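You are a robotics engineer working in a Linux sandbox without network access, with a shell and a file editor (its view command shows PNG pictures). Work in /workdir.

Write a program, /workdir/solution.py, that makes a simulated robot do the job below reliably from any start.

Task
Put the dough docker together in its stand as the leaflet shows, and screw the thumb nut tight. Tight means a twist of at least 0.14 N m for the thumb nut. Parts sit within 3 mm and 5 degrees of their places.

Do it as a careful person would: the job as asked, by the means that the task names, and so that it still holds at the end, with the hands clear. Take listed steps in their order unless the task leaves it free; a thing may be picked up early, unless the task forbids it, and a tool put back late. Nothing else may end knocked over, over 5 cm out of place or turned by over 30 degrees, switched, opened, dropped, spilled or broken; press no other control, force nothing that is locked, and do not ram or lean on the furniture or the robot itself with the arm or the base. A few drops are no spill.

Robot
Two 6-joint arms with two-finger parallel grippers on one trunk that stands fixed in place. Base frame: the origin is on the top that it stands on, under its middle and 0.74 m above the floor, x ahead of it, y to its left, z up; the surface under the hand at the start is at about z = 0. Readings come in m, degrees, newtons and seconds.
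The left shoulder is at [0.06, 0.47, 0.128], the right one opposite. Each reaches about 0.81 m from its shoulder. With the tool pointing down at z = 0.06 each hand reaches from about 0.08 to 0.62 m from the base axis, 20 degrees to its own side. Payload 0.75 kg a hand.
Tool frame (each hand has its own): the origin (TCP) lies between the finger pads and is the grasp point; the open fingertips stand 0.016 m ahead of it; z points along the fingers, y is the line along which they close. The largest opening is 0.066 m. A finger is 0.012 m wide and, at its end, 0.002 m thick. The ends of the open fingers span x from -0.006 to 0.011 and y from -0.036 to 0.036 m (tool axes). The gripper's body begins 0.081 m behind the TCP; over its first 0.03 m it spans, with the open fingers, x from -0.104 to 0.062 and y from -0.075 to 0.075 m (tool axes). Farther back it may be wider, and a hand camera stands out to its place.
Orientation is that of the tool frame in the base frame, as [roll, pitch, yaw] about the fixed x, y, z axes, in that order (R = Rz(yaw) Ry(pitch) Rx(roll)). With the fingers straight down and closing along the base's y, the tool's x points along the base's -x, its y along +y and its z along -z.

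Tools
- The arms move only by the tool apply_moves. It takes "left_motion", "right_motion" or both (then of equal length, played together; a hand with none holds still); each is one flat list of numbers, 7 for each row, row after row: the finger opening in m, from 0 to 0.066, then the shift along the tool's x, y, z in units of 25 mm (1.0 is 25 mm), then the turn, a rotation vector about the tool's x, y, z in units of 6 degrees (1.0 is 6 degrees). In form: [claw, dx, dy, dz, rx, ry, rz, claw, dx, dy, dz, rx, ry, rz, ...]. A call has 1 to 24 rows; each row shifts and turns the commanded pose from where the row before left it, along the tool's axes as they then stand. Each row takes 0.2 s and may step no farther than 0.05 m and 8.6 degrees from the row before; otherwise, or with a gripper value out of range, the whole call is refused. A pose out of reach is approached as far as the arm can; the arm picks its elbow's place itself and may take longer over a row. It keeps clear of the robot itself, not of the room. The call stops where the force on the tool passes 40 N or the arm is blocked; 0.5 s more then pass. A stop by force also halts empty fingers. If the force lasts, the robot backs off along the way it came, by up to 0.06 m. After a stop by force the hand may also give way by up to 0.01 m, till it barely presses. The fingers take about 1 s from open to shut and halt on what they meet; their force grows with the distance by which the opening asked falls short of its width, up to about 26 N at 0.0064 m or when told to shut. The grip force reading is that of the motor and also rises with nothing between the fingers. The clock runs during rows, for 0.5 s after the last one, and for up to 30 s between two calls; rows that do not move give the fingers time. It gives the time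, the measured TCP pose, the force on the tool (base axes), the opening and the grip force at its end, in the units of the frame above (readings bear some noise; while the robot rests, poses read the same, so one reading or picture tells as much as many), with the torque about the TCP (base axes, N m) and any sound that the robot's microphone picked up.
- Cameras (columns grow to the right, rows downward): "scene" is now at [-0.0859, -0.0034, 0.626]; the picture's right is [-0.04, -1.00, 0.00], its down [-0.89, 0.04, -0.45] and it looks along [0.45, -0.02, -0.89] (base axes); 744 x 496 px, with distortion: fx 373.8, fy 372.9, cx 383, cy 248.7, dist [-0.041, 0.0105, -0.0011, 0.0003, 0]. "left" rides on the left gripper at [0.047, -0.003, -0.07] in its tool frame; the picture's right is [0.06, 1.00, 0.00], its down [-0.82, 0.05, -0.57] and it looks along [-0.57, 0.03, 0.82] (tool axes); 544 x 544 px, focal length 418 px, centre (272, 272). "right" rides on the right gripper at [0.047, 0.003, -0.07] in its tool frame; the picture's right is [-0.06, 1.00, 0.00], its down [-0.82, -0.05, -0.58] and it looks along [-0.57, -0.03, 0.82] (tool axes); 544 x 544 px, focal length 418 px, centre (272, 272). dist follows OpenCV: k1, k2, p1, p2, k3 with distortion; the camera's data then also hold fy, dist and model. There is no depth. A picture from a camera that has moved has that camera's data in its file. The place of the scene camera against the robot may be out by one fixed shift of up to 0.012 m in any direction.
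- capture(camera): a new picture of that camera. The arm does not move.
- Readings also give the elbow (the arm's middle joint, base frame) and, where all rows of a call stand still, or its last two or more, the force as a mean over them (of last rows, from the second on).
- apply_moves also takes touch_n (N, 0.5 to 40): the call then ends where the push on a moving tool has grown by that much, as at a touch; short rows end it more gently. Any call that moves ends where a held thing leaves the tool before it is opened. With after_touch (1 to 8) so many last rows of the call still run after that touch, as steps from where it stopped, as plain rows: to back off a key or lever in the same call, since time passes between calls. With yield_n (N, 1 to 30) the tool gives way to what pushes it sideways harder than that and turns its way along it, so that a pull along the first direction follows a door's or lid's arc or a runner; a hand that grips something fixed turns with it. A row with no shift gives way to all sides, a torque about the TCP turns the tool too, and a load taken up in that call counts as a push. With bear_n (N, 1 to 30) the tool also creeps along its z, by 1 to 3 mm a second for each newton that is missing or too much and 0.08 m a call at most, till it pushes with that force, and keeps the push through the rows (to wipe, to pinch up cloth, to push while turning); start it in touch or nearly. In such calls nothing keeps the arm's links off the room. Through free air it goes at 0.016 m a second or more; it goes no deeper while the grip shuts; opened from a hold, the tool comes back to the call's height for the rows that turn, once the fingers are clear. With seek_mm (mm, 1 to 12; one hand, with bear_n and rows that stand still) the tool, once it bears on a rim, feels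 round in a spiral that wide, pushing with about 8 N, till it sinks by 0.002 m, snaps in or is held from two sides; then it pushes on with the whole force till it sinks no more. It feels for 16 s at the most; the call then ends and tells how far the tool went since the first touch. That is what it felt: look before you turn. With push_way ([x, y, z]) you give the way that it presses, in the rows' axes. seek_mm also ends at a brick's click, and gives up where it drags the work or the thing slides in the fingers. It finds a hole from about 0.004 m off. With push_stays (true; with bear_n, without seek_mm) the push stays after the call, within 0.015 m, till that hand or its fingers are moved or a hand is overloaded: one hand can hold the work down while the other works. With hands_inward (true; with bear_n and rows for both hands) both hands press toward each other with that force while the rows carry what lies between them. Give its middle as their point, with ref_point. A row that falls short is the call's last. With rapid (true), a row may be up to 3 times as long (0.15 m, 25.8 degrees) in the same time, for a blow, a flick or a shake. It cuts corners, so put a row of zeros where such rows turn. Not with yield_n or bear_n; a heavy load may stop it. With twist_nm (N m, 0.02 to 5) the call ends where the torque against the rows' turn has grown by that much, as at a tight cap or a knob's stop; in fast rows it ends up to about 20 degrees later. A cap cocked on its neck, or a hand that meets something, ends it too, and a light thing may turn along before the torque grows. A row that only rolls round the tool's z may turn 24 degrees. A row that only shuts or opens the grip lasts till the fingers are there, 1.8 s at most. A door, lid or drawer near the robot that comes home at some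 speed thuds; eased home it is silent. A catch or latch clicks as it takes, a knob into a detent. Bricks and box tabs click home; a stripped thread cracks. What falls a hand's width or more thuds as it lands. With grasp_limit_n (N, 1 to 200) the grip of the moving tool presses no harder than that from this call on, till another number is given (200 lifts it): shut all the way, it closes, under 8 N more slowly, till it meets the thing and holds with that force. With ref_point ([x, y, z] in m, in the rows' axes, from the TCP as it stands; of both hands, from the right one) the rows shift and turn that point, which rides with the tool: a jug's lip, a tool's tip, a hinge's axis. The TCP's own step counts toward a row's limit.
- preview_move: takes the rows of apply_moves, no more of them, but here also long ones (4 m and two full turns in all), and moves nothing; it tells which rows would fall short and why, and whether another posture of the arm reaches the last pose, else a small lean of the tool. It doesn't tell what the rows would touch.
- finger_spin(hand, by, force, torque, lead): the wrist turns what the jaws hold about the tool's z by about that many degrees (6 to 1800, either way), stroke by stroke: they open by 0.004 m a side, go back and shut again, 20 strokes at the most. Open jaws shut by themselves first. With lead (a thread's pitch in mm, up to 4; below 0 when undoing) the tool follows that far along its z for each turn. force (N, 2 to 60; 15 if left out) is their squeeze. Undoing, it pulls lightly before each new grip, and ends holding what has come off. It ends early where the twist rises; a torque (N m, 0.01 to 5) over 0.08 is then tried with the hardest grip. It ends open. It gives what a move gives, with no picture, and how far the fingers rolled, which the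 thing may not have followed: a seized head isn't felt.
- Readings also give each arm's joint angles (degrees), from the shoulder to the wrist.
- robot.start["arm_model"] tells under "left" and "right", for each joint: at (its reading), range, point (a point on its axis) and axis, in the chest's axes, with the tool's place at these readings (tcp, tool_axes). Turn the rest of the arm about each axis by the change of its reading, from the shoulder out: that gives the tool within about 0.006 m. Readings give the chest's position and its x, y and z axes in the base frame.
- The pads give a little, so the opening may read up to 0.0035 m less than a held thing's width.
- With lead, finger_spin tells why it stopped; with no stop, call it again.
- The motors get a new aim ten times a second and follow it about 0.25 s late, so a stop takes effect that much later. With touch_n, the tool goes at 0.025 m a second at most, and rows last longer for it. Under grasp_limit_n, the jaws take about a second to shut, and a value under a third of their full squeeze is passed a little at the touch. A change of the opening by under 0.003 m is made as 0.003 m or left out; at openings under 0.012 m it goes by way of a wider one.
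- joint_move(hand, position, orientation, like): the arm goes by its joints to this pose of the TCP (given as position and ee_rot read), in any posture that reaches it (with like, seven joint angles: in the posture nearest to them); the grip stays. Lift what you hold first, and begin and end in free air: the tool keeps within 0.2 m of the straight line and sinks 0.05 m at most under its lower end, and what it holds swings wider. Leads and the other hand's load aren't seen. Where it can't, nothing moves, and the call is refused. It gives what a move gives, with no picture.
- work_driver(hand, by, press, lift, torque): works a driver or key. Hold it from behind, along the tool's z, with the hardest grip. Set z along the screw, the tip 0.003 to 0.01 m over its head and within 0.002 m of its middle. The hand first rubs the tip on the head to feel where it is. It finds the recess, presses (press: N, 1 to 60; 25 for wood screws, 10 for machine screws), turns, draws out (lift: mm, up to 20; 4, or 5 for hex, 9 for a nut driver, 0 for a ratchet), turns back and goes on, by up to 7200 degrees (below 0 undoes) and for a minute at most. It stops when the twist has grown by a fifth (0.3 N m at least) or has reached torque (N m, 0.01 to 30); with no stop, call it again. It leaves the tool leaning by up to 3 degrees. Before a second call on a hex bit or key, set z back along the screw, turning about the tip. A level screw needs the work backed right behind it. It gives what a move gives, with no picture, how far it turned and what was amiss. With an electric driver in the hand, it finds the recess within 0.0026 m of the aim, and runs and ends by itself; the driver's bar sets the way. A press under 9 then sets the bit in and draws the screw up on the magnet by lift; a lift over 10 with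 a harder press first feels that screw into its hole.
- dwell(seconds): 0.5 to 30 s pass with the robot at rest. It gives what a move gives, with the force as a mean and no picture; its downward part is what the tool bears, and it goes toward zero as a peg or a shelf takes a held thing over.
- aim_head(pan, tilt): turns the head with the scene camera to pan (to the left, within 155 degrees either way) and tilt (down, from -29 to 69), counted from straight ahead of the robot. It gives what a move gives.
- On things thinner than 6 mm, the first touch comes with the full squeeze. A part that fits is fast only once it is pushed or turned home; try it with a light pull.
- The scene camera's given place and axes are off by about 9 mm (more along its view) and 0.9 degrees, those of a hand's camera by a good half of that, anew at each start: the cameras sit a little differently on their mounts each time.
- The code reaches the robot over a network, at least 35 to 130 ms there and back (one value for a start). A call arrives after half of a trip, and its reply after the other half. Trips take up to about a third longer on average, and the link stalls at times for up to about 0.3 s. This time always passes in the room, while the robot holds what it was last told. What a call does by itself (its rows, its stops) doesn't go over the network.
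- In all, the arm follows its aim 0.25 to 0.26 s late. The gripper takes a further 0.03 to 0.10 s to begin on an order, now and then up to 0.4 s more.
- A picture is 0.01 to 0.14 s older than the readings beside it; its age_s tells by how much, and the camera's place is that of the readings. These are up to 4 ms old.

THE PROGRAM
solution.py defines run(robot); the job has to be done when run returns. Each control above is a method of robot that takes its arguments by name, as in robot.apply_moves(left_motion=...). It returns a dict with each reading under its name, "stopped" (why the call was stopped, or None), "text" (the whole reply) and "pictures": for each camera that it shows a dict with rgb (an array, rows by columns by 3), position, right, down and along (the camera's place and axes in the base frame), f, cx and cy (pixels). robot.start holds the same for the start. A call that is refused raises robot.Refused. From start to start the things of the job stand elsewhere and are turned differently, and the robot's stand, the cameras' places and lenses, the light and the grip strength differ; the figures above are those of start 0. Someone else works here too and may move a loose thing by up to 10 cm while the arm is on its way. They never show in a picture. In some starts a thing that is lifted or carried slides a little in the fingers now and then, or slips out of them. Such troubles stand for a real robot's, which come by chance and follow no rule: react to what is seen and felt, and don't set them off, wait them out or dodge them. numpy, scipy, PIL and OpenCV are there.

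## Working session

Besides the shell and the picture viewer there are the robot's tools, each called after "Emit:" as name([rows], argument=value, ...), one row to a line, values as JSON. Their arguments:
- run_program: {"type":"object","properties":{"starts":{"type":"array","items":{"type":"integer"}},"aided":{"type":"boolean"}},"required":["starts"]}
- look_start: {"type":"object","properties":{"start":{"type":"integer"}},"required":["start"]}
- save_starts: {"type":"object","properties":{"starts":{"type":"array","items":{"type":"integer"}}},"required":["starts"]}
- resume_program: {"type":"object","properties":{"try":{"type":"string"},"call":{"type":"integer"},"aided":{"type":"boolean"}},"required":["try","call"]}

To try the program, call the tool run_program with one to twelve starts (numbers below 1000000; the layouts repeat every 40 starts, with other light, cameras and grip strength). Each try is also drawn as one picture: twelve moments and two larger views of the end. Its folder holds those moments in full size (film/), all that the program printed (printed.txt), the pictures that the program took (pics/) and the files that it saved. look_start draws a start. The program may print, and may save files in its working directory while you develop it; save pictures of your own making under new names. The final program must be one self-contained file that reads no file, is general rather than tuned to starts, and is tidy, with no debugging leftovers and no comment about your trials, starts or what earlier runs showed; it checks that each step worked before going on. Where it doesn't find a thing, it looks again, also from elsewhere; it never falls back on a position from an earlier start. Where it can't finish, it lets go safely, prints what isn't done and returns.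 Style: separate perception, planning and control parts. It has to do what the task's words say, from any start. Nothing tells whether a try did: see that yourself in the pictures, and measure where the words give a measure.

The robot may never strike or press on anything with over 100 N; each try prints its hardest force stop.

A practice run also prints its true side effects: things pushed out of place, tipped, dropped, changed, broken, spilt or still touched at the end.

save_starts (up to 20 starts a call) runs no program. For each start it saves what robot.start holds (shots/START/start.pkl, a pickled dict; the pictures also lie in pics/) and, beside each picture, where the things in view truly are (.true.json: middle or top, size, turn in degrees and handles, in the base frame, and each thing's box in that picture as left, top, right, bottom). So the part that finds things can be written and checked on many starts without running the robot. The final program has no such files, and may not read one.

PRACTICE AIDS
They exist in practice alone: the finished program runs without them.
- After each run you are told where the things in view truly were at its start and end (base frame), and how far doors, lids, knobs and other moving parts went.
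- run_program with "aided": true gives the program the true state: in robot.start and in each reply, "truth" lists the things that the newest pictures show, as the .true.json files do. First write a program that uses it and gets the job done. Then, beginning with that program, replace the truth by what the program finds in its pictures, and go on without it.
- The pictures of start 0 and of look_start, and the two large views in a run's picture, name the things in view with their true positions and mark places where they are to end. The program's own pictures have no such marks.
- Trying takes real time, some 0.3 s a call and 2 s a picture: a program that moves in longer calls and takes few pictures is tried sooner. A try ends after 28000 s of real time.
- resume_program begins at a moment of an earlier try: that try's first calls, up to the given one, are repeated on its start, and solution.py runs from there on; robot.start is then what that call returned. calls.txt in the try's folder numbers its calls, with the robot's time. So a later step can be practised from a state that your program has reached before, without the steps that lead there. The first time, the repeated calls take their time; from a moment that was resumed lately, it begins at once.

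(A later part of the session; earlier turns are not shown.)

```bash
cd /workdir/dev; cat src/65_grasps* src/70_control*
```

```text
# =============================================================================
# Planning: what is on the bench, and how to take, lay down, thread and screw
# =============================================================================

class Bench:
    """What is known of the bench: the fixtures, the parts on the axle and those still lying about."""

    def __init__(self, survey):
        self.survey = survey
        self.mounted = []
        self.loose = []
        self.cloth = np.zeros((0, 3))
        self.false_spots, self.troublesome = [], []

    @property
    def stand(self):
        return self.survey.frame("stand")

    @property
    def stack_top(self):
        return SHOULDER_HEIGHT + sum(kind.height for kind in self.mounted)

    def seat(self, kind):
        """Where the next part comes to lie on the axle."""
        return self.stand @ Pose((*AXLE_TIP[:2], self.stack_top + kind.height / 2))

    def upright_solids(self):
        return standing_solids(self.survey) + axle_solids(self.survey, self.mounted)

    def solids(self, without=None, padding=0.003):
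        """All that a hand has to keep off, but for any loose part at one point."""
        parts = [part_solid(part, padding) for part in self.loose
                 if without is None or np.linalg.norm((part.pose.p - without)[:2]) > part.kind.radius + 0.008]
        cloth = [cylinder(Pose(point * (1, 1, 0)), 0.018, 0, 0.02) for point in self.cloth]
        return ground_solids(self.survey) + self.upright_solids() + parts + cloth

    def candidates(self, view, spots):
        """Those spots of a view that can be loose parts, the likeliest first."""
        upright, boards = Obstacles(self.upright_solids()), Obstacles(ground_solids(self.survey)[:2])
        likely = []
        for spot in spots:
            point = spot.pose.p
            hidden = upright.distances(np.linspace(point, view.pose.p, 120)).min() < 0.002
            known = any(kind is spot.kind and np.linalg.norm(point - other) < 0.015 for kind, other in self.false_spots)
            if point[0] > -0.09 and abs(point[1]) < 0.5 and not hidden and not known:
                astray = boards.distances(point[None])[0] > 0.035
                likely.append(Part(spot.kind, spot.pose, spot.support * (0.4 if astray else 1)))
        return sorted(likely, key=lambda spot: -spot.support)

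    def update(self, view):
        """Take in a new picture of the scene camera."""
        self.survey.track(view)
        plan = Plan(view)
        spots = self.candidates(view, plan.parts())
        self.loose = [spot for kind in KINDS for spot in [s for s in spots if s.kind is kind][:self.still_needed(kind)]]
        self.cloth = np.array([point for point in plan.cloth_points() if abs(point[1]) < 0.46]).reshape(-1, 3)

    def still_needed(self, kind):
        return LEAFLET_ORDER.count(kind) - self.mounted.count(kind)

    def easiest(self, kind):
        """The loose part of a kind to go for next, or None."""
        def burden(spot):
            failures = sum(np.linalg.norm((spot.pose.p - point)[:2]) < 0.02 for point in self.troublesome)
            return failures - min(spot.support, 0.2) * 4 - spot.pose.p[0]

        return min((spot for spot in self.loose if spot.kind is kind), key=burden, default=None)


PINCH = np.array([0.0035, 0.0, 0.0125])              # the point between the pads that meets a part's axis
# Leans of the fingers against a part's axis, the best first, with which it is held firmly and can be threaded.
THREADING_LEANS = {kind: np.array((15, 9, 21, 3) if kind is WHEEL else (24, 30, 18, 36, 41)) * DEG for kind in KINDS}
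ALL_LEANS = np.array(sorted(range(-177, 180, 6), key=lambda lean: abs(lean - 20))) * DEG
SLANTS = np.array([0, -3.5, 3.5, -7, 7]) * DEG
STEEPEST_TOOL = -0.38                                # the least downward share of the fingers' direction


class Visit:
    """A tight tool pose and the pose in free air from which a straight line leads to it."""

    def __init__(self, tool, free):
        self.tool, self.free = tool, free


def open_for(kind):
    return min(MAX_GAP, 2 * kind.radius + 0.016)


def awkwardness(q, start):
    """A cost for postures near a joint's limit or far from the present one."""
    return 0.3 * travel_cost(start, q) + max(0.0, 1 - joint_room(q) / (4 * DEG))


def visits(pilot, options, up, margin, most_rise):
    """Those of some (cost, tool, posture) that have room, once risen a little, and a way out."""
    roomy = []
    for cost, tool, q in options:
        rise, base_room = max(0.0, margin - pilot.clearance(q)) / up[2], pilot.base_room(q)
        if rise < most_rise and base_room > -0.012:
            roomy.append((cost + 40 * rise + 60 * max(0.0, 0.012 - base_room), tool.shifted(rise * up)))
    for _, tool in sorted(roomy, key=lambda option: option[0]):
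        free = pilot.posture(tool, margin - 0.0003) is not None and pilot.way_out(tool, margin=margin - 0.001)
        if free:
            yield Visit(tool, free)


def grasp_turns(kind, lean, slants):
    """Turns about a part's axis at which it can be pinched, each with its slant from the best one.

    A wheel is taken between two pins on each side, or by single pins where the fingers lean too far for that.
    """
    if kind is not WHEEL:
        return [(turn * DEG, 0.0) for turn in range(0, 360, 5 if len(slants) > 1 else 12)]
    first = PIN_PITCH / 2 if takes_between_pins(lean) else 0.0
    return [(first + k * PIN_PITCH + slant, slant) for k in range(12) for slant in slants]


def takes_between_pins(lean):
    return -10 * DEG < lean < 26 * DEG


def grasps(pilot, part, leans, start, slants=(0.0,), most_rise=0.0037):
    """Ways to pinch a part across its diameter, the best first, perhaps a little askew."""
    options = []
    for (rank, lean), skew in itertools.product(enumerate(leans), (0.0,) if part.kind is WHEEL else 3 * np.array(slants)):
        in_part = rot(EX * skew) @ tool_attitude(0, lean)
        for turn, slant in grasp_turns(part.kind, lean, slants):
            attitude = part.pose.R @ rot(EZ * turn) @ in_part
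            tool = Pose(part.pose.p - attitude @ PINCH, attitude)
            q = pilot.model.motors(tool) if attitude[2, 2] < STEEPEST_TOOL and abs(attitude[2, 1]) < 0.6 else None
            if q is not None:
                flaws = 3 * abs(attitude[2, 1]) + 3 * abs(skew) + 6 * abs(slant) + 2 * max(0.0, -attitude[2, 0])
                options.append((0.1 * rank + flaws + awkwardness(q, start), tool, q))
    up = part.pose.axis if part.tilt < 60 * DEG else EZ
    best = sorted(options, key=lambda option: option[0])[:600]
    return visits(pilot, best, up, 0.0004 if part.kind is WHEEL else 0.001, most_rise)


def clear_spots(bench, model, kind, near):
    """Points on the boards with room for a part and the fingers, the handiest first."""
    spots = []
    for name in ("blue", "yellow"):
        length, width = (size / 2 - kind.radius - 0.008 for size in SLABS[name][:2])
        grid = itertools.product(np.linspace(-length, length, 13), np.linspace(-width, width, 7), [BOARD_HEIGHT])
        spots += list(bench.survey.frame(name) @ np.array(list(grid)))
    others = Obstacles(bench.solids(without=near)[len(SLABS) + 1:])
    options = []
    for spot, room in zip(spots, others.distances(np.array(spots) + (0, 0, 0.008)) - kind.radius):
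        q = inverse(model.hand, Pose(spot, tool_attitude(0, 0)))
        if q is not None and room > 0.006:
            options.append((np.linalg.norm(spot - near) - 6 * min(room, 0.025) + max(0.0, q[0] - 70 * DEG), spot))
    return [spot for _, spot in sorted(options, key=lambda option: option[0])]


def lay_downs(pilot, held, spots, start):
    """Ways to set the part in the hand down on some spots, as nearly flat as can be."""
    level = Pose(R=rot(EZ * math.atan2(held.pose.R[1, 1], held.pose.R[1, 0])))
    for tilt, spot in itertools.product(np.array([0, 15, 30, 45, 70, 90]) * DEG, spots):
        height = held.kind.radius * math.sin(tilt) + held.kind.height / 2 * math.cos(tilt)
        options = []
        for face in (Pose(),) if held.kind is NUT else (Pose(), TURNED_OVER):
            for turn, tip in itertools.product(np.arange(24) * 15 * DEG, {-tilt, tilt}):
                lying = Pose(spot + EZ * (height + 0.001), rot(EZ * turn) @ rot(EX * tip))
                tool = lying @ (held.pose @ level @ face).inv
                q = pilot.model.motors(tool) if tool.axis[2] < STEEPEST_TOOL else None
                if q is not None:
                    options.append((awkwardness(q, start), tool, q))
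        yield from itertools.islice(visits(pilot, options, EZ, 0.0015, 0.004), 3)


LOOK_HEIGHT = 0.02                                   # of a part over the axle's tip while the tip is sought
THREADING_DEPTH = 0.02


def on_tip(held, tip, attitude):
    """The tool pose in which the part in the hand just meets the axle's tip."""
    return Pose(tip + EZ * held.kind.height / 2, attitude) @ held.pose.inv


def tip_lookouts(model, held, level):
    """Tool poses near one at the tip from which the camera sees the tip past the part in the hand."""
    ahead = unit(level.R[:, 0] * (1, 1, 0))
    overhang = ahead @ (level @ model.mount.p - level @ held.pose.p)
    back = (held.kind.radius + 0.009 - 0.21 * overhang) / 0.79
    return [level.shifted(LOOK_HEIGHT * EZ - (back + more) * ahead + aside * np.cross(EZ, ahead))
            for more, aside in ((0, 0), (0.004, 0.012), (0.004, -0.012), (0.014, 0), (0.014, 0.02), (0.014, -0.02))]


def threading_attitudes(pilot, held, tip, stand):
    """Upright attitudes in which the part in the hand can go on the axle; a wheel's pins line up with the stand."""
    options = []
    for turn in np.arange(0, 2 * math.pi - 0.01, PIN_PITCH / (1 if held.kind is WHEEL else 2)):
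        attitude = stand.R @ rot(EZ * turn)
        level = on_tip(held, tip, attitude)
        poses = level, level.shifted(-THREADING_DEPTH * EZ), tip_lookouts(pilot.model, held, level)[0]
        postures = [pilot.posture(pose, 0.008) for pose in poses]
        if all(q is not None for q in postures):
            q = postures[0]
            cramped = max(max(0.0, 1 - joint_room(p) / (3 * DEG)) for p in postures)
            options.append((2 * cramped + abs(q[3]) + 0.12 * gravity_torques(pilot.model.hand, q)[1] + 0.05 * abs(q[5]), attitude))
    return [attitude for _, attitude in sorted(options, key=lambda option: option[0])]


def threadable_leans(pilot, kind, tip, stand):
    """Those leans of a grasp with which this arm can bring a part of a kind onto the axle."""
    in_hand = (Part(kind, Pose(PINCH, (rot(EZ * PIN_PITCH / 2) @ tool_attitude(0, lean)).T)) for lean in THREADING_LEANS[kind])
    return [lean for lean, held in zip(THREADING_LEANS[kind], in_hand) if threading_attitudes(pilot, held, tip, stand)]


NUT_GRIP = np.array([0.0, 0.0, 0.01])                # the nut's middle lies on the last joint's axis
STROKE_START, STROKE = 150 * DEG, 280 * DEG


def clockwise(hand):
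    """The sign of the last joint's motion that screws the nut on."""
    return -1 if hand == "left" else 1


def screwing_pose(pilot, centre):
    """The most nearly upright tool pose at the start of a stroke round the nut, as (lean, pose), or None."""
    for lean, turn in itertools.product(np.arange(0, 9, 0.75) * DEG, range(0, 360, 15)):
        attitude = rot(heading(turn * DEG) * lean) @ tool_attitude(0, 0)
        q = inverse(pilot.model.hand, Pose(centre - attitude @ NUT_GRIP, attitude))
        if q is not None:
            attitude = attitude @ rot(EZ * (-STROKE_START - clockwise(pilot.model.hand) * q[5]))
            tool = Pose(centre - attitude @ NUT_GRIP, attitude)
            sweep = (tool @ Pose(R=rot(EZ * angle)) for angle in np.linspace(0, STROKE, 12))
            q = pilot.model.motors(tool)
            if q is not None and joint_room(q) > 0.2 * DEG and all(pilot.posture(pose, 0.01) is not None for pose in sweep):
                return lean, tool
    return None


# =============================================================================
# Control
# =============================================================================

TRAVEL_SPEED = 0.17
GENTLE_GRIP, WHEEL_GRIP, FULL_GRIP = 7, 16, 200      # N


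def within(across, height, degrees):
    """Tolerances for a pose: level, upright and in attitude."""
    return np.r_[across, across, height, [degrees * DEG] * 3]


class Setback(Exception):
    """A step that did not work out."""


def rows_between(start, poses, gap):
    """The rows of a move through some poses, in the robot's own units."""
    rows = []
    for a, b in zip([start] + poses, poses):
        step = a.inv @ b
        rows.append([gap, *(step.p / 0.025), *(rotvec(step.R) / (6 * DEG))])
    return rows


def flattened(rows):
    return [float(value) for row in rows for value in row]


def subdivided(hand, start, postures, step, turn):
    """More postures along the same way, so that the tool makes no longer step than those given."""
    path = []
    for a, b in zip([start] + postures, postures):
        poses = [forward(hand, a + share * (b - a)) for share in np.linspace(0, 1, 7)]
        pace = max(max(np.linalg.norm(v.p - u.p) / step, np.linalg.norm(rotvec(u.R.T @ v.R)) / turn)
                   for u, v in zip(poses, poses[1:]))
        count = int(6 * pace) + 1
        path += [a + (k + 1) / count * (b - a) for k in range(count)]
    return path


class Slack:
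    """How far each joint's command has to lead it, backwards and forwards, before it moves."""

    PER_LOAD = np.array([[0, -0.245, -0.17, -0.8, -0.3, 0], [0, -0.09, -0.02, -0.8, -0.3, 0]]) * DEG

    def __init__(self, hand):
        self.hand = hand
        self.direction = np.zeros(6)
        self.unloaded = np.array([[-0.12, -0.8, -0.3, -0.1, -0.15, -0.1], [0.12, 0.4, 0.3, 0.1, 0.15, 0.1]]) * DEG

    def leads(self, q):
        return self.unloaded + self.PER_LOAD * gravity_torques(self.hand, q)

    def command(self, q, change):
        backwards, forwards = self.leads(q)
        return q + np.where(change > 2e-4, forwards, np.where(change < -2e-4, backwards, (backwards + forwards) / 2))

    def learn(self, command, q, change):
        errors = command - q - self.leads(q)
        for way, moved in enumerate((change < -0.15 * DEG, change > 0.15 * DEG)):
            self.unloaded[way] += np.where(moved, 0.35 * np.clip(errors[way], -0.5 * DEG, 0.5 * DEG), 0)
            self.direction[moved] = 2 * way - 1


class Arm:
    """Moves one arm and takes its pictures. Poses are true ones, postures are motor angles."""

    def __init__(self, robot, hand, survey):
        self.robot, self.hand, self.survey = robot, hand, survey
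        self.slack = Slack(hand)
        self.opening = MAX_GAP
        self.note(robot.start)
        self.aim, self.in_step = self.reading, False
        self.picture_shift = robot.start["pictures"][hand]["position"] - (self.reading @ CAMERA_MOUNT[hand]).p

    @property
    def model(self):
        return self.survey.arms[self.hand]

    @property
    def pose(self):
        return self.model.tool(self.q)

    def note(self, reply):
        turn = Rotation.from_euler("xyz", reply[self.hand + "_ee_rot"], degrees=True).as_matrix()
        self.reading = Pose(reply[self.hand + "_position"], turn)
        self.q = inverse(self.hand, self.reading)
        self.gap = reply[self.hand + "_finger_gap"]
        self.twist = -float(self.reading.axis @ reply[self.hand + "_ft_torque"])
        self.reply = NOW[0] = reply  # DEV

    def call(self, control, **arguments):
        try:
            reply = control(**arguments)
        except self.robot.Refused as refusal:
            self.aim, self.in_step = self.reading, False
            raise Setback(f"a move of the {self.hand} arm was refused: {refusal}") from refusal
        self.note(reply)
        return reply

    def send(self, rows, **options):
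        """Play some rows; gives False if they ended at a rising twist, as asked for."""
        for first in range(0, len(rows), 24):
            reply = self.call(self.robot.apply_moves, **{self.hand + "_motion": flattened(rows[first:first + 24])}, **options)
            if reply["stopped"] or "out of reach" in reply["text"]:
                self.aim, self.in_step = self.reading, "is now the measured one" in (reply["stopped"] or "")
                if "twist_nm" in options and "torque grew" in reply["text"]:
                    return False
                raise Setback(f"the {self.hand} arm was stopped: {reply['stopped'] or 'out of reach'}")
        return True

    def commands(self, postures, speed):
        """The postures that the arm passes row by row, and those that it has to be told for that."""
        path = subdivided(self.hand, self.q, postures, 0.2 * speed, 7.5 * DEG)
        led = [self.slack.command(b, b - a) for a, b in zip([self.q] + path, path)]
        return path, subdivided(self.hand, inverse(self.hand, self.aim), led, 0.047, 8.3 * DEG)

    def allows(self, postures):
        """Whether the robot itself finds all these postures in reach and clear of its own body."""
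        commands = self.commands(postures, TRAVEL_SPEED)[1]
        poses = [forward(self.hand, q) for q in commands[::-1][::len(commands) // 24 + 1][::-1]]
        rows = rows_between(self.aim, poses, self.opening)
        try:
            return "fall short" not in self.robot.preview_move(**{self.hand + "_motion": flattened(rows)})["text"]
        except self.robot.Refused:
            return False

    def follow(self, postures, speed=TRAVEL_SPEED):
        """Pass through some postures, leading each joint by its slack."""
        path, commands = self.commands(postures, speed)
        poses = [forward(self.hand, q) for q in commands]
        rows, before = rows_between(self.aim, poses, self.opening), self.q
        self.aim = poses[-1]
        self.send(rows)
        last_change = path[-1] - ([before] + path)[-2]
        self.slack.learn(commands[-1], self.q, np.where(last_change * (self.q - before) > 0, self.q - before, 0))
        LOG.append((self.hand, self.reply['time_s'], before, path[-1], commands[-1], self.q, speed, len(rows)))  # DEV

    def synchronise(self):
        """Make the robot's commanded pose the one that is kept here."""
        angles = Rotation.from_matrix(self.aim.R).as_euler("xyz", degrees=True)
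        self.call(self.robot.joint_move, hand=self.hand, position=flattened([self.aim.p]), orientation=flattened([angles]))
        self.in_step = True

    def glide(self, goal, speed=0.06):
        """Go to a pose along a straight line."""
        path = [self.model.motors(pose, JOINT_LEEWAY) for pose in poses_between(self.pose, goal)]
        if path[-1] is None:
            raise Setback(f"the {self.hand} arm cannot reach that far")
        self.follow([q for q in path if q is not None], speed)

    def roll(self, angle, step, **options):
        """Turn the last joint alone, clockwise as seen from the wrist."""
        count = max(1, math.ceil(abs(angle) / step - 1e-6))
        self.aim = self.aim @ Pose(R=rot(EZ * angle))
        return self.send([[self.opening, 0, 0, 0, 0, 0, angle / count / (6 * DEG)]] * count, **options)

    def steady_twist(self):
        first = self.twist
        self.call(self.robot.dwell, seconds=0.5)
        return (first + self.twist) / 2

    def wrist_friction(self):
        """The twist that is read while the last joint turns clockwise in free air."""
        twists = []
        for _ in range(5):
            self.roll(1.2 * DEG, 1.2 * DEG)
            twists.append(self.steady_twist())
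        say('friction', np.round(twists, 3))  # DEV
        return max(0.0, np.mean(twists[1:]))

    def miss(self, goal, point, tolerance):
        """How far a point of the tool and its attitude are from a goal, in units of their tolerances."""
        return np.r_[goal @ point - self.pose @ point, rotvec(goal.R @ self.pose.R.T)] / tolerance

    def nudge(self, goal, point, tolerance, speed=0.03):
        """One short step to a goal, with the coarse shoulder and elbow only where they do more good than harm."""
        axes, joints, _ = chain(self.hand, self.q)
        effect = np.c_[np.cross(axes, self.pose @ point - joints), axes].T / tolerance[:, None]
        miss, options = self.miss(goal, point, tolerance), []
        for used in itertools.product((1,), (0, 1), (0, 1), (1,), (1,), (1,)):
            J = effect * used
            change = np.linalg.solve(J.T @ J + np.eye(6) * 100, J.T @ miss)
            if np.all((self.q + change < JOINT_HIGH + 0.3 * DEG) | (change < 0)) or not options:
                scatter = np.where(change * self.slack.direction > 0, 0.08, 0.2) * DEG * used
                options.append((np.sum((J @ change - miss) ** 2) + np.sum((effect * scatter) ** 2), change))
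        self.follow([self.q + min(options, key=lambda option: option[0])[1]], speed)

    def settle(self, goal, point, tolerance, tries=5):
        for _ in range(tries):
            if np.abs(self.miss(goal, point, tolerance)).max() < 1:
                break
            self.nudge(goal, point, tolerance)
            say('  settle', (self.miss(goal, point, tolerance) * tolerance / np.r_[[MM] * 3, [DEG] * 3]).round(1))  # DEV
        return np.abs(self.miss(goal, point, tolerance)).max() < 2

    def open(self, opening):
        self.opening = opening
        self.send([[opening, 0, 0, 0, 0, 0, 0]], grasp_limit_n=FULL_GRIP)

    def grip(self, force):
        self.opening = 0.0
        self.send([[0.0, 0, 0, 0, 0, 0, 0]], grasp_limit_n=force)

    def look(self):
        self.call(self.robot.dwell, seconds=0.5)
        picture = dict(self.robot.capture(camera=self.hand)["pictures"][self.hand])
        picture["position"] = picture["position"] - self.picture_shift
        view = self.survey.locate(View(self.hand, picture, self.gap))
        PICS.append((self.hand, picture, self.gap, self.reply['time_s'], self.reply.get('truth')))  # DEV
        return view


LOG, PICS, NOW, REC = [], [], [{}], []  # DEV
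def say(*a): open('say.txt', 'a').write(' '.join(map(str, ('%.0f' % NOW[0].get('time_s', 0), '#%d' % (len(PICS) - 1)) + a)) + '\n')  # DEV
def mm(v): return (np.asarray(v) / MM).round(1)  # DEV
def desc(p): return 'p%s lean %.1f roll %.1f s%.2f' % (mm(p.pose.p), math.atan2(p.pose.axis[0], -p.pose.axis[2]) / DEG, math.asin(p.pose.axis[1]) / DEG, p.support)  # DEV
def rec(tag, **k): REC.append(dict(tag=tag, pic=len(PICS) - 1, t=NOW[0].get('time_s'), **{n: (v.p, v.R) if isinstance(v, Pose) else v for n, v in k.items()}))  # DEV
```

```bash
cd /workdir/dev; sed -n 1,290p src/80_job*
```

```text
# =============================================================================
# Control: the job
# =============================================================================

ATTEMPTS = 10                                        # for each part
LEAST_SUPPORT = {WHEEL: 0.42, RING: 0.55, BUSH: 0.55, NUT: 0.42}
LEAST_STACKED_SUPPORT = {WHEEL: 0.42, RING: 0.42, BUSH: 0.34, NUT: 0.55}
AT_PART = within(0.001, 0.0007, 2)
OVER_TIP = within(0.0005, 0.004, 1.5)
ALONG_AXLE = within(0.0004, 0.0015, 1.5)
ROUND_NUT = within(0.0006, 0.002, 1.2)
TWIST_AIM = 0.185                                    # N m: well over tight, too little to wring the frame out of its stand


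class Job:
    def __init__(self, robot):
        self.robot = robot
        self.bench, self.arms = None, {}
        self.in_hand = {}
        self.tips = {}
        self.nut_heights = []

    # ---- getting about

    def pilot(self, arm, solids=None):
        held = self.in_hand.get(arm.hand)
        return Pilot(arm.model, solids or self.bench.solids(), arm.gap if held else max(arm.gap, arm.opening), held)

    def back_off(self, arm, pilot=None):
        """Leave a tight place along a straight line."""
        pilot = pilot or self.pilot(arm)
        room = pilot.clearance(arm.q)
        if room < TRAVEL_MARGIN / 2:
            arm.glide(pilot.way_out(arm.pose, margin=min(0.0, room) - 0.002) or arm.pose.shifted(0.03 * EZ))
        if not arm.in_step:
            arm.synchronise()

    def try_travel(self, arm, pilot, goal, onwards=()):
        route = pilot.route(arm.q, goal)
        if route is None or not arm.allows(route + list(onwards)):
            say('  no route' if route is None else '  not allowed', arm.hand, (goal / DEG).round())  # DEV
            return False
        arm.follow(route)
        return True

    def travel(self, arm, goals, solids=None):
        """Go to the first of some postures to which there is a way."""
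        pilot = self.pilot(arm, solids)
        self.back_off(arm, pilot)
        if not any(self.try_travel(arm, pilot, goal) for goal in itertools.islice(goals, 10)):
            raise Setback(f"the {arm.hand} arm finds no way")

    def approach(self, arm, options):
        """Go to the free end of the first of some visits to which there is a way; gives that visit or None."""
        pilot = self.pilot(arm)
        self.back_off(arm, pilot)
        for visit in itertools.islice(options, 12):
            if self.try_travel(arm, pilot, arm.model.motors(visit.free), [arm.model.motors(visit.tool)]):
                return visit
        return None

    def park(self):
        for arm in self.arms.values():
            if np.abs(arm.q - PARKED).max() > 3 * DEG:
                self.travel(arm, [PARKED])

    def scene_view(self):
        picture = self.robot.capture(camera="scene")["pictures"]["scene"]
        PICS.append(('scene', picture, 0, NOW[0].get('time_s'), None))  # DEV
        return View("scene", picture)

    def scan(self):
        self.park()
        self.bench.update(self.bench.survey.locate(self.scene_view()))

    # ---- getting ready

    def find_bench(self):
        """Find the fixtures, turning the head if they don't show at once."""
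        view = View("scene", self.robot.start["pictures"]["scene"])
        for pan, tilt in ((0, 62), (0, 52), (20, 60), (-20, 60), (None, None)):
            places = find_fixtures(view)
            if places:
                survey = Survey(places)
                survey.fit([view], (6, 3))
                return Bench(survey)
            if pan is not None:
                self.robot.aim_head(pan=pan, tilt=tilt)
                view = self.scene_view()
        raise Setback("the stand and the boards are not to be seen")

    def survey_views(self, arm, targets, count):
        """Look at some points of the table from widely differing postures."""
        solids = self.bench.solids() + [box(Pose(), (-1, -1, 0), (1, 1, 0.03))]
        pilot = self.pilot(arm, solids)
        for q in survey_postures(pilot, targets, arm.q, count):
            if self.try_travel(arm, pilot, q):
                yield arm.look()

    def set_up(self):
        """Find the bench, and measure the errors of the arms and cameras against it."""
        self.bench = self.find_bench()
        survey = self.bench.survey
        self.arms = {hand: Arm(self.robot, hand, survey) for hand in HANDS}
        for arm in self.arms.values():
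            self.try_travel(arm, self.pilot(arm), PARKED)
            arm.synchronise()
        views = []
        for count in (9, 13):
            for arm, board in zip(self.arms.values(), ("blue", "yellow")):
                corners = np.array(list(itertools.product((-0.35, 0.35), (-0.35, 0.35), [0]))) * SLABS[board]
                views += self.survey_views(arm, [*(survey.frame(board) @ corners), self.bench.stand @ (0, 0.05, 0)], count)
                self.park()
            agreement = survey.calibrate(views + [self.scene_view()])
            say('cal', {h: round(float(a), 2) for h, a in agreement.items()}, len(views))  # DEV
            rec('cal', x=survey._pack())  # DEV
            if min(agreement.values()) > 0.7:
                return
        raise Setback("the cameras' pictures do not agree on where things are")

    # ---- finding and taking a part

    def search(self, kind):
        """Look for a part all over the table with the hand cameras."""
        say('SEARCH', kind.name)  # DEV
        for arm in self.arms.values():
            side = 1 if arm.hand == "left" else -1
            targets = [np.array([x, side * y, 0]) for x in (0.02, 0.14, 0.27) for y in (0.03, 0.18, 0.34)]
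            arm.open(MAX_GAP)
            for view in self.survey_views(arm, targets, 12):
                spots = self.bench.candidates(view, Plan(view).spots(kind))
                if spots and spots[0].support > 0.04:
                    self.park()
                    return spots[0]
            self.park()
        self.bench.false_spots.clear()
        raise Setback(f"no {kind.name} is to be found")

    def inspect(self, arm, spot):
        """The exact pose of a part, from two close views."""
        kind, point, views, points = spot.kind, spot.pose.p, [], []
        arm.opening = open_for(kind)
        for _ in range(2):
            self.travel(arm, viewpoints(self.pilot(arm), point, arm.q, 0.15, [view.pose.p - point for view in views]))
            views.append(arm.look())
            points += [p for p in [spot_near(views[-1], kind, point)] if p is not None]
            point = points[0] if points else point
        part = measure_part(views, kind, point, self.bench.survey.floor)
        say('inspect', arm.hand, mm(part.pose.p), 'off', mm(part.pose.p - spot.pose.p), 'tilt %.0f s%.2f' % (part.tilt / DEG, part.support), len(points))  # DEV
        rec('inspect', kind=kind.name, pose=part.pose, support=part.support, spot=spot.pose.p)  # DEV
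        if part.support < LEAST_SUPPORT[kind]:
            self.bench.false_spots.append((kind, spot.pose.p))
            raise Setback(f"there is no {kind.name} where one seemed to lie")
        return part

    def check_held(self, arm, view):
        """Measure anew how the part lies in the hand."""
        before = self.in_hand[arm.hand]
        held = find_held(view, before)
        say('  held', desc(held), 'gap', mm(arm.gap))  # DEV
        rec('held', kind=held.kind.name, pose=held.pose, before=before.pose, support=held.support, gap=arm.gap)  # DEV
        if held.support < LEAST_SUPPORT[held.kind] or not fits_gap(held.kind, arm.gap):
            raise Setback(f"the {held.kind.name} does not sit well in the fingers")
        self.in_hand[arm.hand] = held
        return held

    def take(self, arm, part, visit):
        """From the free end of a visit, look once more, go in, pinch the part and lift it."""
        kind = part.kind
        now = find_again(arm.look(), part)
        say('  again', mm(now.pose.p - part.pose.p), 's%.2f' % now.support)  # DEV
        rec('again', kind=kind.name, pose=now.pose, before=part.pose, support=now.support)  # DEV
        if now.support < LEAST_SUPPORT[kind]:
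            raise Setback(f"the {kind.name} is no longer where it was")
        goal = now.pose @ part.pose.inv @ visit.tool
        arm.glide(goal.shifted(0.004 * unit(visit.free.p - visit.tool.p)))
        arm.settle(goal, PINCH, AT_PART, 3)
        short = (arm.pose @ PINCH - goal @ PINCH)[2]
        if 0.0015 < short < 0.005:                   # the fingertips have met the board
            say('  met board', mm(short))  # DEV
            goal = goal.shifted(EZ * (short + 0.0005))
        arm.settle(goal, PINCH, AT_PART, 3)
        if np.linalg.norm(goal @ PINCH - arm.pose @ PINCH) > 0.003:
            raise Setback(f"the fingers did not get round the {kind.name}")
        expected = Part(kind, arm.pose.inv @ now.pose)
        arm.grip(GENTLE_GRIP)
        say('  gap', mm(arm.gap), 'expect', desc(expected))  # DEV
        if not fits_gap(kind, arm.gap):
            raise Setback(f"the fingers missed the {kind.name}")
        arm.grip(WHEEL_GRIP if kind is WHEEL else FULL_GRIP)
        expected.pose.p[1] = 0
        self.in_hand[arm.hand] = expected
        arm.glide(visit.free)

    def lay_down(self, arm):
        """Set the part in the hand on a clear spot of a board."""
        held = self.in_hand[arm.hand]
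        spots = clear_spots(self.bench, arm.model, held.kind, arm.pose.p * (1, 1, 0))[:24:3]
        fingers = Pilot(arm.model, self.bench.solids(), arm.gap + 0.005)
        visit = self.approach(arm, lay_downs(fingers, held, spots, arm.q))
        if visit is None:
            raise Setback(f"there is no place to lay the {held.kind.name} down")
        say('lay down', mm(visit.tool @ held.pose.p), 'tilt %.0f' % (Part(held.kind, visit.tool @ held.pose).tilt / DEG))  # DEV
        arm.glide(visit.tool.shifted(0.003 * EZ))
        arm.settle(visit.tool, held.pose.p, within(0.003, 0.0012, 4), 3)
        self.let_go(arm)
        arm.glide(visit.free)

    def let_go(self, arm):
        held = self.in_hand.pop(arm.hand)
        arm.open(open_for(held.kind))

    def tip_for(self, arm):
        """Where this arm last found the axle's tip, or where the stand's place puts it."""
        return self.bench.stand @ self.tips.get(arm.hand, AXLE_TIP)

    def grasp_options(self, arm, part):
        """Sets of grasps, each with whether it suits the axle; the later ones only serve to move a part."""
        def pilot(opening, padding):
            return Pilot(arm.model, self.bench.solids(part.pose.p, padding), opening)

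        wide, narrow = pilot(open_for(part.kind), 0.003), pilot(min(MAX_GAP, 2 * part.kind.radius + 0.01), -0.002)
        at_axle = Pilot(arm.model, standing_solids(self.bench.survey), 2 * part.kind.radius)
        leans = threadable_leans(at_axle, part.kind, self.tip_for(arm), self.bench.stand)
        yield True, wide, grasps(wide, part, leans, arm.q)
        yield True, narrow, grasps(narrow, part, leans, arm.q)
        yield False, narrow, grasps(narrow, part, ALL_LEANS, arm.q)
        yield False, narrow, grasps(narrow, part, ALL_LEANS, arm.q, SLANTS, 0.0055)

    def fetch(self, kind):
        """Take a part in a grasp that suits the axle, and give the arm; or move one to a better place, and give None."""
        self.scan()
        spot = self.bench.easiest(kind) or self.search(kind)
        say('=====', len(self.bench.mounted), kind.name, mm(spot.pose.p), 's%.2f' % spot.support, 'loose', len(self.bench.loose))  # DEV
        self.bench.troublesome.append(spot.pose.p)
        for arm in sorted(self.arms.values(), key=lambda a: np.linalg.norm(a.pose.p - spot.pose.p)):
            part = self.inspect(arm, spot)
            self.bench.loose = [part if other is spot else other for other in self.bench.loose]
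            for suits_axle, pilot, options in self.grasp_options(arm, part):
                arm.opening = pilot.gap
                visit = self.approach(arm, options)
                if visit:
                    say('  grasp', suits_axle, mm(pilot.gap), (arm.q / DEG).round())  # DEV
                    self.take(arm, part, visit)
                    self.bench.loose = [other for other in self.bench.loose if other is not part]
                    self.check_held(arm, arm.look())
                    if suits_axle:
                        return arm
                    self.lay_down(arm)
                    return None
            self.park()
        raise Setback(f"neither hand can take the {kind.name}")

    # ---- threading

    def go_to_axle(self, arm):
        """Bring the part in the hand beside the axle's tip; gives the attitude that it is to go on in."""
        held, tip = self.in_hand[arm.hand], self.tip_for(arm)
        pilot = self.pilot(arm)
        self.back_off(arm, pilot)
        for attitude in threading_attitudes(self.pilot(arm, standing_solids(self.bench.survey)), held, tip, self.bench.stand):
            level = on_tip(held, tip, attitude)
            if self.try_travel(arm, pilot, arm.model.motors(tip_lookouts(arm.model, held, level)[0]), [arm.model.motors(level)]):
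                say('at axle', (arm.q / DEG).round())  # DEV
                return attitude
        raise Setback(f"the {held.kind.name} cannot be brought to the axle like this")

    def sight_tip(self, arm, attitude):
        """Look for the axle's tip until two findings agree; gives it or None."""
        held, guess = self.in_hand[arm.hand], self.tip_for(arm)
        findings = [guess] if arm.hand in self.tips else []
        for lookout in tip_lookouts(arm.model, held, on_tip(held, guess, attitude)):
            if arm.model.motors(lookout) is None:
                continue
            if np.linalg.norm(lookout.p - arm.pose.p) > 0.008:
                arm.glide(lookout)
            view = arm.look()
            self.check_held(arm, view)
            tip, clarity = find_tip(view, guess, 0.007)
            say('  tip', mm(tip - self.bench.stand @ AXLE_TIP), '%.1f' % clarity)  # DEV
            rec('tip', tip=tip, guess=guess, clarity=clarity)  # DEV
            if clarity > 5:
                if any(np.linalg.norm(tip - other) < 0.0013 for other in findings):
                    self.tips[arm.hand] = self.bench.stand.inv @ tip
                    return tip
                findings.append(tip)
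        return None

    def lower(self, arm, level, depth):
        """Lower the part in the hand onto the axle in short steps; gives how far it got past the tip."""
```

```bash
cd /workdir/dev; sed -n 290,530p src/80_job*; cat exp/common.py; cat build.py; cat lib.py; cat ed.py
```

```text
        """Lower the part in the hand onto the axle in short steps; gives how far it got past the tip."""
        point = self.in_hand[arm.hand].pose.p

        def sunk():
            return (level @ point - arm.pose @ point)[2]

        arm.glide(level.shifted(0.011 * EZ))
        arm.settle(level.shifted(0.007 * EZ), point, OVER_TIP)
        arm.nudge(level.shifted(0.0025 * EZ), point, ALONG_AXLE)
        say('  hover', mm(level @ point - arm.pose @ point))  # DEV
        stalls = 0
        while sunk() < depth - 0.003 and stalls < 2:
            before = sunk()
            arm.nudge(level.shifted(-min(depth, before + 0.007) * EZ), point, ALONG_AXLE)
            say('  down', mm(level @ point - arm.pose @ point), arm.reply[arm.hand + '_contact_force'])  # DEV
            stalls += sunk() < before + 0.002
        return sunk()

    def thread(self, arm):
        """Put the part in the hand on the axle and let it go; gives True."""
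        kind = self.in_hand[arm.hand].kind
        for _ in range(4):
            attitude = self.go_to_axle(arm)
            tip = self.sight_tip(arm, attitude)
            if tip is None:
                self.tips.pop(arm.hand, None)
                self.scan()
                continue
            level = on_tip(self.in_hand[arm.hand], tip, attitude)
            depth = min(THREADING_DEPTH, tip[2] - self.bench.stack_top - 0.002)
            try:
                self.lower(arm, level, depth)
                held = self.check_held(arm, arm.look())
                offset = arm.pose @ held.pose.p - EZ * kind.height / 2 - tip
                say('  on', mm(offset))  # DEV
                if np.hypot(*offset[:2]) < 0.004 and offset[2] < (0.001 if kind is NUT else -0.009):
                    self.let_go(arm)
                    return True
            finally:
                if arm.hand in self.in_hand and not fits_gap(kind, arm.gap):
                    self.let_go(arm)
                arm.glide(arm.pose.shifted(EZ * (level.p[2] + LOOK_HEIGHT - arm.pose.p[2])))
        raise Setback(f"the {kind.name} does not go on the axle")

    def is_on_axle(self, arm, kind):
        """Whether a part lies on top of the stack, as seen from up to three sides."""
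        seat = self.seat_for(arm, kind)
        solids = self.bench.solids() + [part_solid(Part(kind, seat), 0.002)]
        sights = [EZ]
        for _ in range(3):
            self.travel(arm, viewpoints(self.pilot(arm, solids), seat.p, arm.q, 0.16, sights), solids)
            view = arm.look()
            part = find_stacked(view, kind, seat)
            say('stack', mm(part.pose.p - seat.p), 's%.2f' % part.support, 'sight %.0f' % (angle_between(view.pose.p - seat.p, EZ) / DEG))  # DEV
            rec('stack', kind=kind.name, seat=seat, pose=part.pose, support=part.support, n=len(self.bench.mounted))  # DEV
            if part.support > LEAST_STACKED_SUPPORT[kind]:
                return True
            sights.append(view.pose.p - seat.p)
        return False

    def seat_for(self, arm, kind):
        """Where this arm is to expect the next part on the axle."""
        seat = self.bench.seat(kind).shifted((self.tip_for(arm) - self.bench.stand @ AXLE_TIP) * (1, 1, 0))
        return seat.shifted(EZ * (THREAD_LENGTH - self.nut_sunk)) if kind is NUT else seat

    # ---- setbacks

    def attempt(self, step, *arguments):
        """Carry out a step; after a setback, tidy up and give None."""
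        try:
            return step(*arguments)
        except Setback as setback:
            print(f"Setback: {setback}.")
            say('SETBACK', setback)  # DEV
            self.recover()
            return None

    def recover(self):
        """Put down what is still held, open the fingers and withdraw."""
        for arm, step in itertools.product(self.arms.values(), (self.put_back, self.release, self.back_off)):
            try:
                step(arm)
            except Setback as setback:
                print(f"While withdrawing: {setback}.")
                say('SETBACK in recovery', setback)  # DEV

    def put_back(self, arm):
        if arm.hand in self.in_hand and arm.gap > 0.004:
            self.lay_down(arm)

    def release(self, arm):
        self.in_hand.pop(arm.hand, None)
        if arm.opening == 0:
            arm.open(min(MAX_GAP, max(arm.gap + 0.012, 0.036)))

    # ---- screwing

    @property
    def nut_sunk(self):
        return self.nut_heights[0] - self.nut_heights[-1] if self.nut_heights else 0.0

    def screwing_arm(self):
        """The arm that can stand most nearly upright over the nut, and its tool's pose there."""
        solids, centre = standing_solids(self.bench.survey), self.bench.seat(NUT).p + EZ * THREAD_LENGTH
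        options = {arm: screwing_pose(Pilot(arm.model, solids, open_for(NUT)), centre) for arm in self.arms.values()}
        if not any(options.values()):
            raise Setback("neither hand can turn the nut")
        arm = min((arm for arm in options if options[arm]), key=lambda a: options[a][0])
        say('screw', arm.hand, 'lean %.1f' % (options[arm][0] / DEG))  # DEV
        return arm, options[arm][1]

    def see_nut(self, arm, expected):
        nut = find_stacked(arm.look(), NUT, expected)
        say('nut', mm(nut.pose.p), 'tilt %.1f s%.2f' % (nut.tilt / DEG, nut.support))  # DEV
        rec('nut', pose=nut.pose, support=nut.support)  # DEV
        if nut.support < LEAST_STACKED_SUPPORT[NUT]:
            raise Setback("the nut is not where it was on the axle")
        return nut.pose

    def grip_nut(self, arm, centre, attitude):
        goal = Pose(centre - attitude @ NUT_GRIP, attitude)
        if np.linalg.norm(goal.p - arm.pose.p) > 0.008:
            arm.glide(goal.shifted(0.004 * EZ))
        arm.settle(goal, NUT_GRIP, ROUND_NUT)
        if np.hypot(*(arm.pose @ NUT_GRIP - centre)[:2]) > 0.002:
            raise Setback("the fingers did not get round the nut")
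        arm.grip(FULL_GRIP)
        if not fits_gap(NUT, arm.gap):
            raise Setback("the fingers missed the nut")

    def wind_up(self, arm, friction):
        """Turn on in small steps until the twist is as aimed for or rises no more; gives the twist that was reached."""
        twists = []
        while len(twists) < 16 and (len(twists) < 5 or max(twists[-3:]) > max(twists[:-3]) + 0.005):
            arm.roll(1.2 * DEG, 1.2 * DEG)
            twists.append(arm.steady_twist() - friction)
            say('    wind %.3f' % twists[-1], (arm.q / DEG).round(1), arm.reply[arm.hand + '_contact_force'], arm.reply[arm.hand + '_ft_torque'], mm(arm.gap), [(t['centre'], t['yaw'], t['tilt']) for t in arm.reply.get('truth', []) if 'nut' in t['name']])  # DEV
            if twists[-1] > TWIST_AIM:
                break
        say('  wind up', np.round(twists, 2), 'grip', arm.reply[arm.hand + '_finger_force'])  # DEV
        return max(twists)

    def stroke(self, arm, friction):
        """Turn the gripped nut for one stroke or until it resists; gives the twist that was reached."""
        step = (6 if self.nut_sunk < 0.65 * THREAD_LENGTH else 3.5) * DEG
        while True:
            left = STROKE - STROKE_START - clockwise(arm.hand) * arm.q[5]
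            if left < 10 * DEG or arm.roll(left, step, twist_nm=0.1):
                return 0.0
            twist = self.wind_up(arm, friction)
            if twist > 0.7 * TIGHT:
                return twist

    def screw(self, arm, tool):
        """Screw the nut down by strokes of the last joint and tighten it; gives the twist."""
        nut = self.seat_for(arm, NUT)
        self.park()
        arm.opening = open_for(NUT)
        self.travel(arm, [arm.model.motors(tool.shifted(0.04 * EZ), JOINT_LEEWAY)],
                    self.bench.solids() + [part_solid(Part(NUT, nut), 0.002)])
        friction = arm.wrist_friction()
        try:
            for _ in range(20):
                arm.roll(-STROKE_START - clockwise(arm.hand) * arm.q[5], 24 * DEG)
                nut = self.see_nut(arm, nut)
                self.nut_heights.append(nut.p[2])
                self.grip_nut(arm, nut.p, tool.R)
                if len(self.nut_heights) > 2 and self.nut_sunk < 0.001:      # the thread has not taken yet
                    say('  press')  # DEV
                    arm.glide(arm.pose.shifted(-0.002 * EZ))
                twist = self.stroke(arm, friction)
                say('  stroke', (arm.q / DEG).round(1), 'gap', mm(arm.gap), 'twist %.2f' % twist, 'sunk', mm(self.nut_sunk))  # DEV
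                seated = self.nut_sunk > 0.55 * THREAD_LENGTH
                if twist and not seated:                                     # cross-threaded: undo it
                    arm.roll(-STROKE_START - 15 * DEG - clockwise(arm.hand) * arm.q[5], 8 * DEG)
                arm.open(open_for(NUT))
                if seated and twist > 1.15 * TIGHT:
                    self.see_nut(arm, nut)
                    return twist
            raise Setback("the nut does not come tight")
        finally:
            arm.open(open_for(NUT))
            arm.glide(arm.pose.shifted(0.04 * EZ))

    # ---- the whole

    def mount(self, kind):
        """Get one more part onto the axle."""
        for _ in range(ATTEMPTS):
            arm = self.attempt(self.fetch, kind)
            if arm:
                threaded = self.attempt(self.thread, arm)
                seen = self.attempt(self.is_on_axle, arm, kind)
                if seen or threaded and not self.lies_about(kind):
                    return
        raise Setback(f"the {kind.name} could not be put on")

    def lies_about(self, kind):
        """Whether as many parts of a kind lie loose as before one was taken."""
        self.scan()
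        say('COUNT', [round(spot.support, 2) for spot in self.bench.loose if spot.kind is kind])  # DEV
        return kind is NUT or sum(spot.kind is kind and spot.support > 0.1 for spot in self.bench.loose) >= self.bench.still_needed(kind)

    def fit_nut(self):
        """Put the nut on and screw it tight, starting anew if it comes off; gives the twist."""
        self.mount(NUT)
        for _ in range(4):
            arm, tool = self.screwing_arm()
            twist = self.attempt(self.screw, arm, tool)
            if twist:
                return twist
            if self.nut_sunk < 0.002 and not self.attempt(self.is_on_axle, arm, NUT):
                self.nut_heights.clear()
                self.mount(NUT)
        raise Setback("the nut could not be screwed tight")

    def assemble(self):
        self.set_up()
        for kind in LEAFLET_ORDER[:-1]:
            self.mount(kind)
            self.bench.mounted.append(kind)
        twist = self.fit_nut()
        self.bench.mounted.append(NUT)
        print(f"The docker is put together; the nut was tightened with {twist:.2f} N m.")


def run(robot):
    job = Job(robot)
    try:
        job.assemble()
    except Setback as setback:
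        say('GAVE UP', setback)  # DEV
        job.recover()
        missing = LEAFLET_ORDER[len(job.bench.mounted):] if job.bench else LEAFLET_ORDER
        print(f"Not finished: {setback}. Still to be fitted: {', '.join(kind.name for kind in missing)}.")
    job.attempt(job.park)
import pickle, time, os, traceback
np.set_printoptions(precision=4,suppress=True,linewidth=170)
def dump(**extra):
    small=[(c,{k:(cv2.imencode('.png',v)[1] if k=='rgb' else v) for k,v in p.items()},g,t,tr) for c,p,g,t,tr in PICS]
    cal=[r['x'] for r in REC if r['tag']=='cal']
    pickle.dump(dict(log=LOG,pics=small,rec=REC,cal=cal[-1] if cal else None,**extra),open('log.pkl','wb'))
_run=run
def run(robot):
    try: _run(robot)
    except Exception: say('CRASH',traceback.format_exc());print('CRASH')
    say('END cpu %.0f'%time.process_time());dump()
import glob,sys
src=''.join(open(f).read() for f in sorted(glob.glob('/workdir/dev/src/*.py')))
if sys.argv[1]=='final':
    src=''.join(l for l in src.splitlines(True) if not l.rstrip().endswith('# DEV')).rstrip()+'\n'
else:
    src+='\n'+open('/workdir/dev/exp/common.py').read()+'\n'+open(f'/workdir/dev/exp/{sys.argv[1]}.py').read()
compile(src,'solution.py','exec')
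open('/workdir/solution.py','w').write(src);print(len(src.splitlines()),'lines')
import glob,pickle,json,sys,time
sys.path.insert(0,'/workdir/dev')
_src=''.join(open(f).read() for f in sorted(glob.glob('/workdir/dev/src/*.py')))
open('/workdir/dev/_all.py','w').write(_src)
from _all import *
import _all
from mont import mont
np.set_printoptions(precision=4,suppress=True,linewidth=170)
def bgr(v,g=1.0): return (255*(np.clip(v.image[:,:,::-1],0,255)/255)**g).astype(np.uint8).copy()
def dots(im,px,c=(0,255,0),k=1):
    for p in np.asarray(px).reshape(-1,2):
        if abs(p).max()<5000: cv2.circle(im,(int(((p[0]+0.5)*k-0.5)*16),int(((p[1]+0.5)*k-0.5)*16)),14,c,-1,cv2.LINE_AA,4)
def truth(s): return json.load(open(f'/workdir/shots/{s%40}/pics/000_scene.true.json'))['things']
def start(s): return pickle.load(open(f'/workdir/shots/{s}/start.pkl','rb'))
def true_parts(s):
    T=truth(s);out=[]
    S=true_survey(s)
    for t in T:
        k=[k for k in KINDS if k.name==t['name']]
        if not k: continue
        c=np.array(t['centre']);R=rot(EZ*t['yaw']*DEG)
        if t['tilt']>3:
            best=None
            for n in ('blue','yellow'):
                F=S.frame(n);l=F.inv@c;h=np.array(SLABS[n][:2])/2
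                d=np.abs(l[:2])-h;i=np.argmax(d)
                if best is None or d[i]<best[0]: best=(d[i],F.R[:,i]*np.sign(l[i]))
            R=rot(np.cross(EZ,best[1])*t['tilt']*DEG)@R
        out.append(Part(k[0],Pose(c,R)))
    return out
def true_survey(s):
    cal=pickle.load(open('/workdir/dev/scene_cal.pkl','rb'));S=Survey({});S._unpack(cal[s%40].copy());T=truth(s)
    for n in ('blue','yellow','stand','leaflet'):
        t=[t for t in T if n in t['name']]
        if t:
            t=t[0];yaw=wrap(t['yaw']*DEG+math.pi/2,math.pi)
            S.places[n]=np.r_[np.array(t['centre'][:2])-(heading(yaw)[:2]*0.0965 if n=='leaflet' else 0),yaw]
    return S
def load(run):
    D=pickle.load(open(f'/workdir/runs/{run}/log.pkl','rb'));S=Survey({});S._unpack(D['cal'].copy());D['S']=S
    def view(i):
        c,p,g,t,tr=D['pics'][i];p=dict(p);p['rgb']=cv2.imdecode(p['rgb'],1);return S.locate(View(c,p,g))
    D['view']=view;D['s']=int(run.split('start')[1]);return D
def runs(n): return sorted((r.split('/')[-1] for r in glob.glob(f'/workdir/runs/{n:03d}_start*')),key=lambda r:int(r.split('start')[1]))
def draw_part(v,part,camera=None,r=60,k=2,text=''):
    fr=(camera or v.pose).inv@part.pose;c=v.pixels(fr.p)
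    im=cv2.resize(cv2.getRectSubPix(bgr(v),(2*r,2*r),tuple(map(float,c))),None,fx=k,fy=k,interpolation=cv2.INTER_CUBIC)
    for o,col in ((silhouette,(0,255,0)),(face_lines,(255,0,255))):
        px=v.pixels(fr@o(part.kind,fr.inv.p)[0]);dots(im,px[v.sees(px)]-c+r-0.5,col,k)
    cv2.putText(im,text,(2,12),0,0.42,(0,0,0),3);cv2.putText(im,text,(2,12),0,0.42,(255,255,255),1)
    return im
def sub(f,a,b):
    s=open(f).read();assert s.count(a)==1,(f,a,s.count(a));open(f,'w').write(s.replace(a,b))
def between(f,a,b,new):
    s=open(f).read();i=s.index(a);j=s.index(b,i) if b else len(s);open(f,'w').write(s[:i]+new+s[j:])
K='src/20_kinematics.py';PL='src/60_planning.py';G='src/65_grasps.py';J='src/80_job.py';P='src/55_poses.py';C='src/70_control.py';T='src/30_things.py';S='src/45_survey.py';PA='src/50_parts.py';V='src/40_views.py'
```

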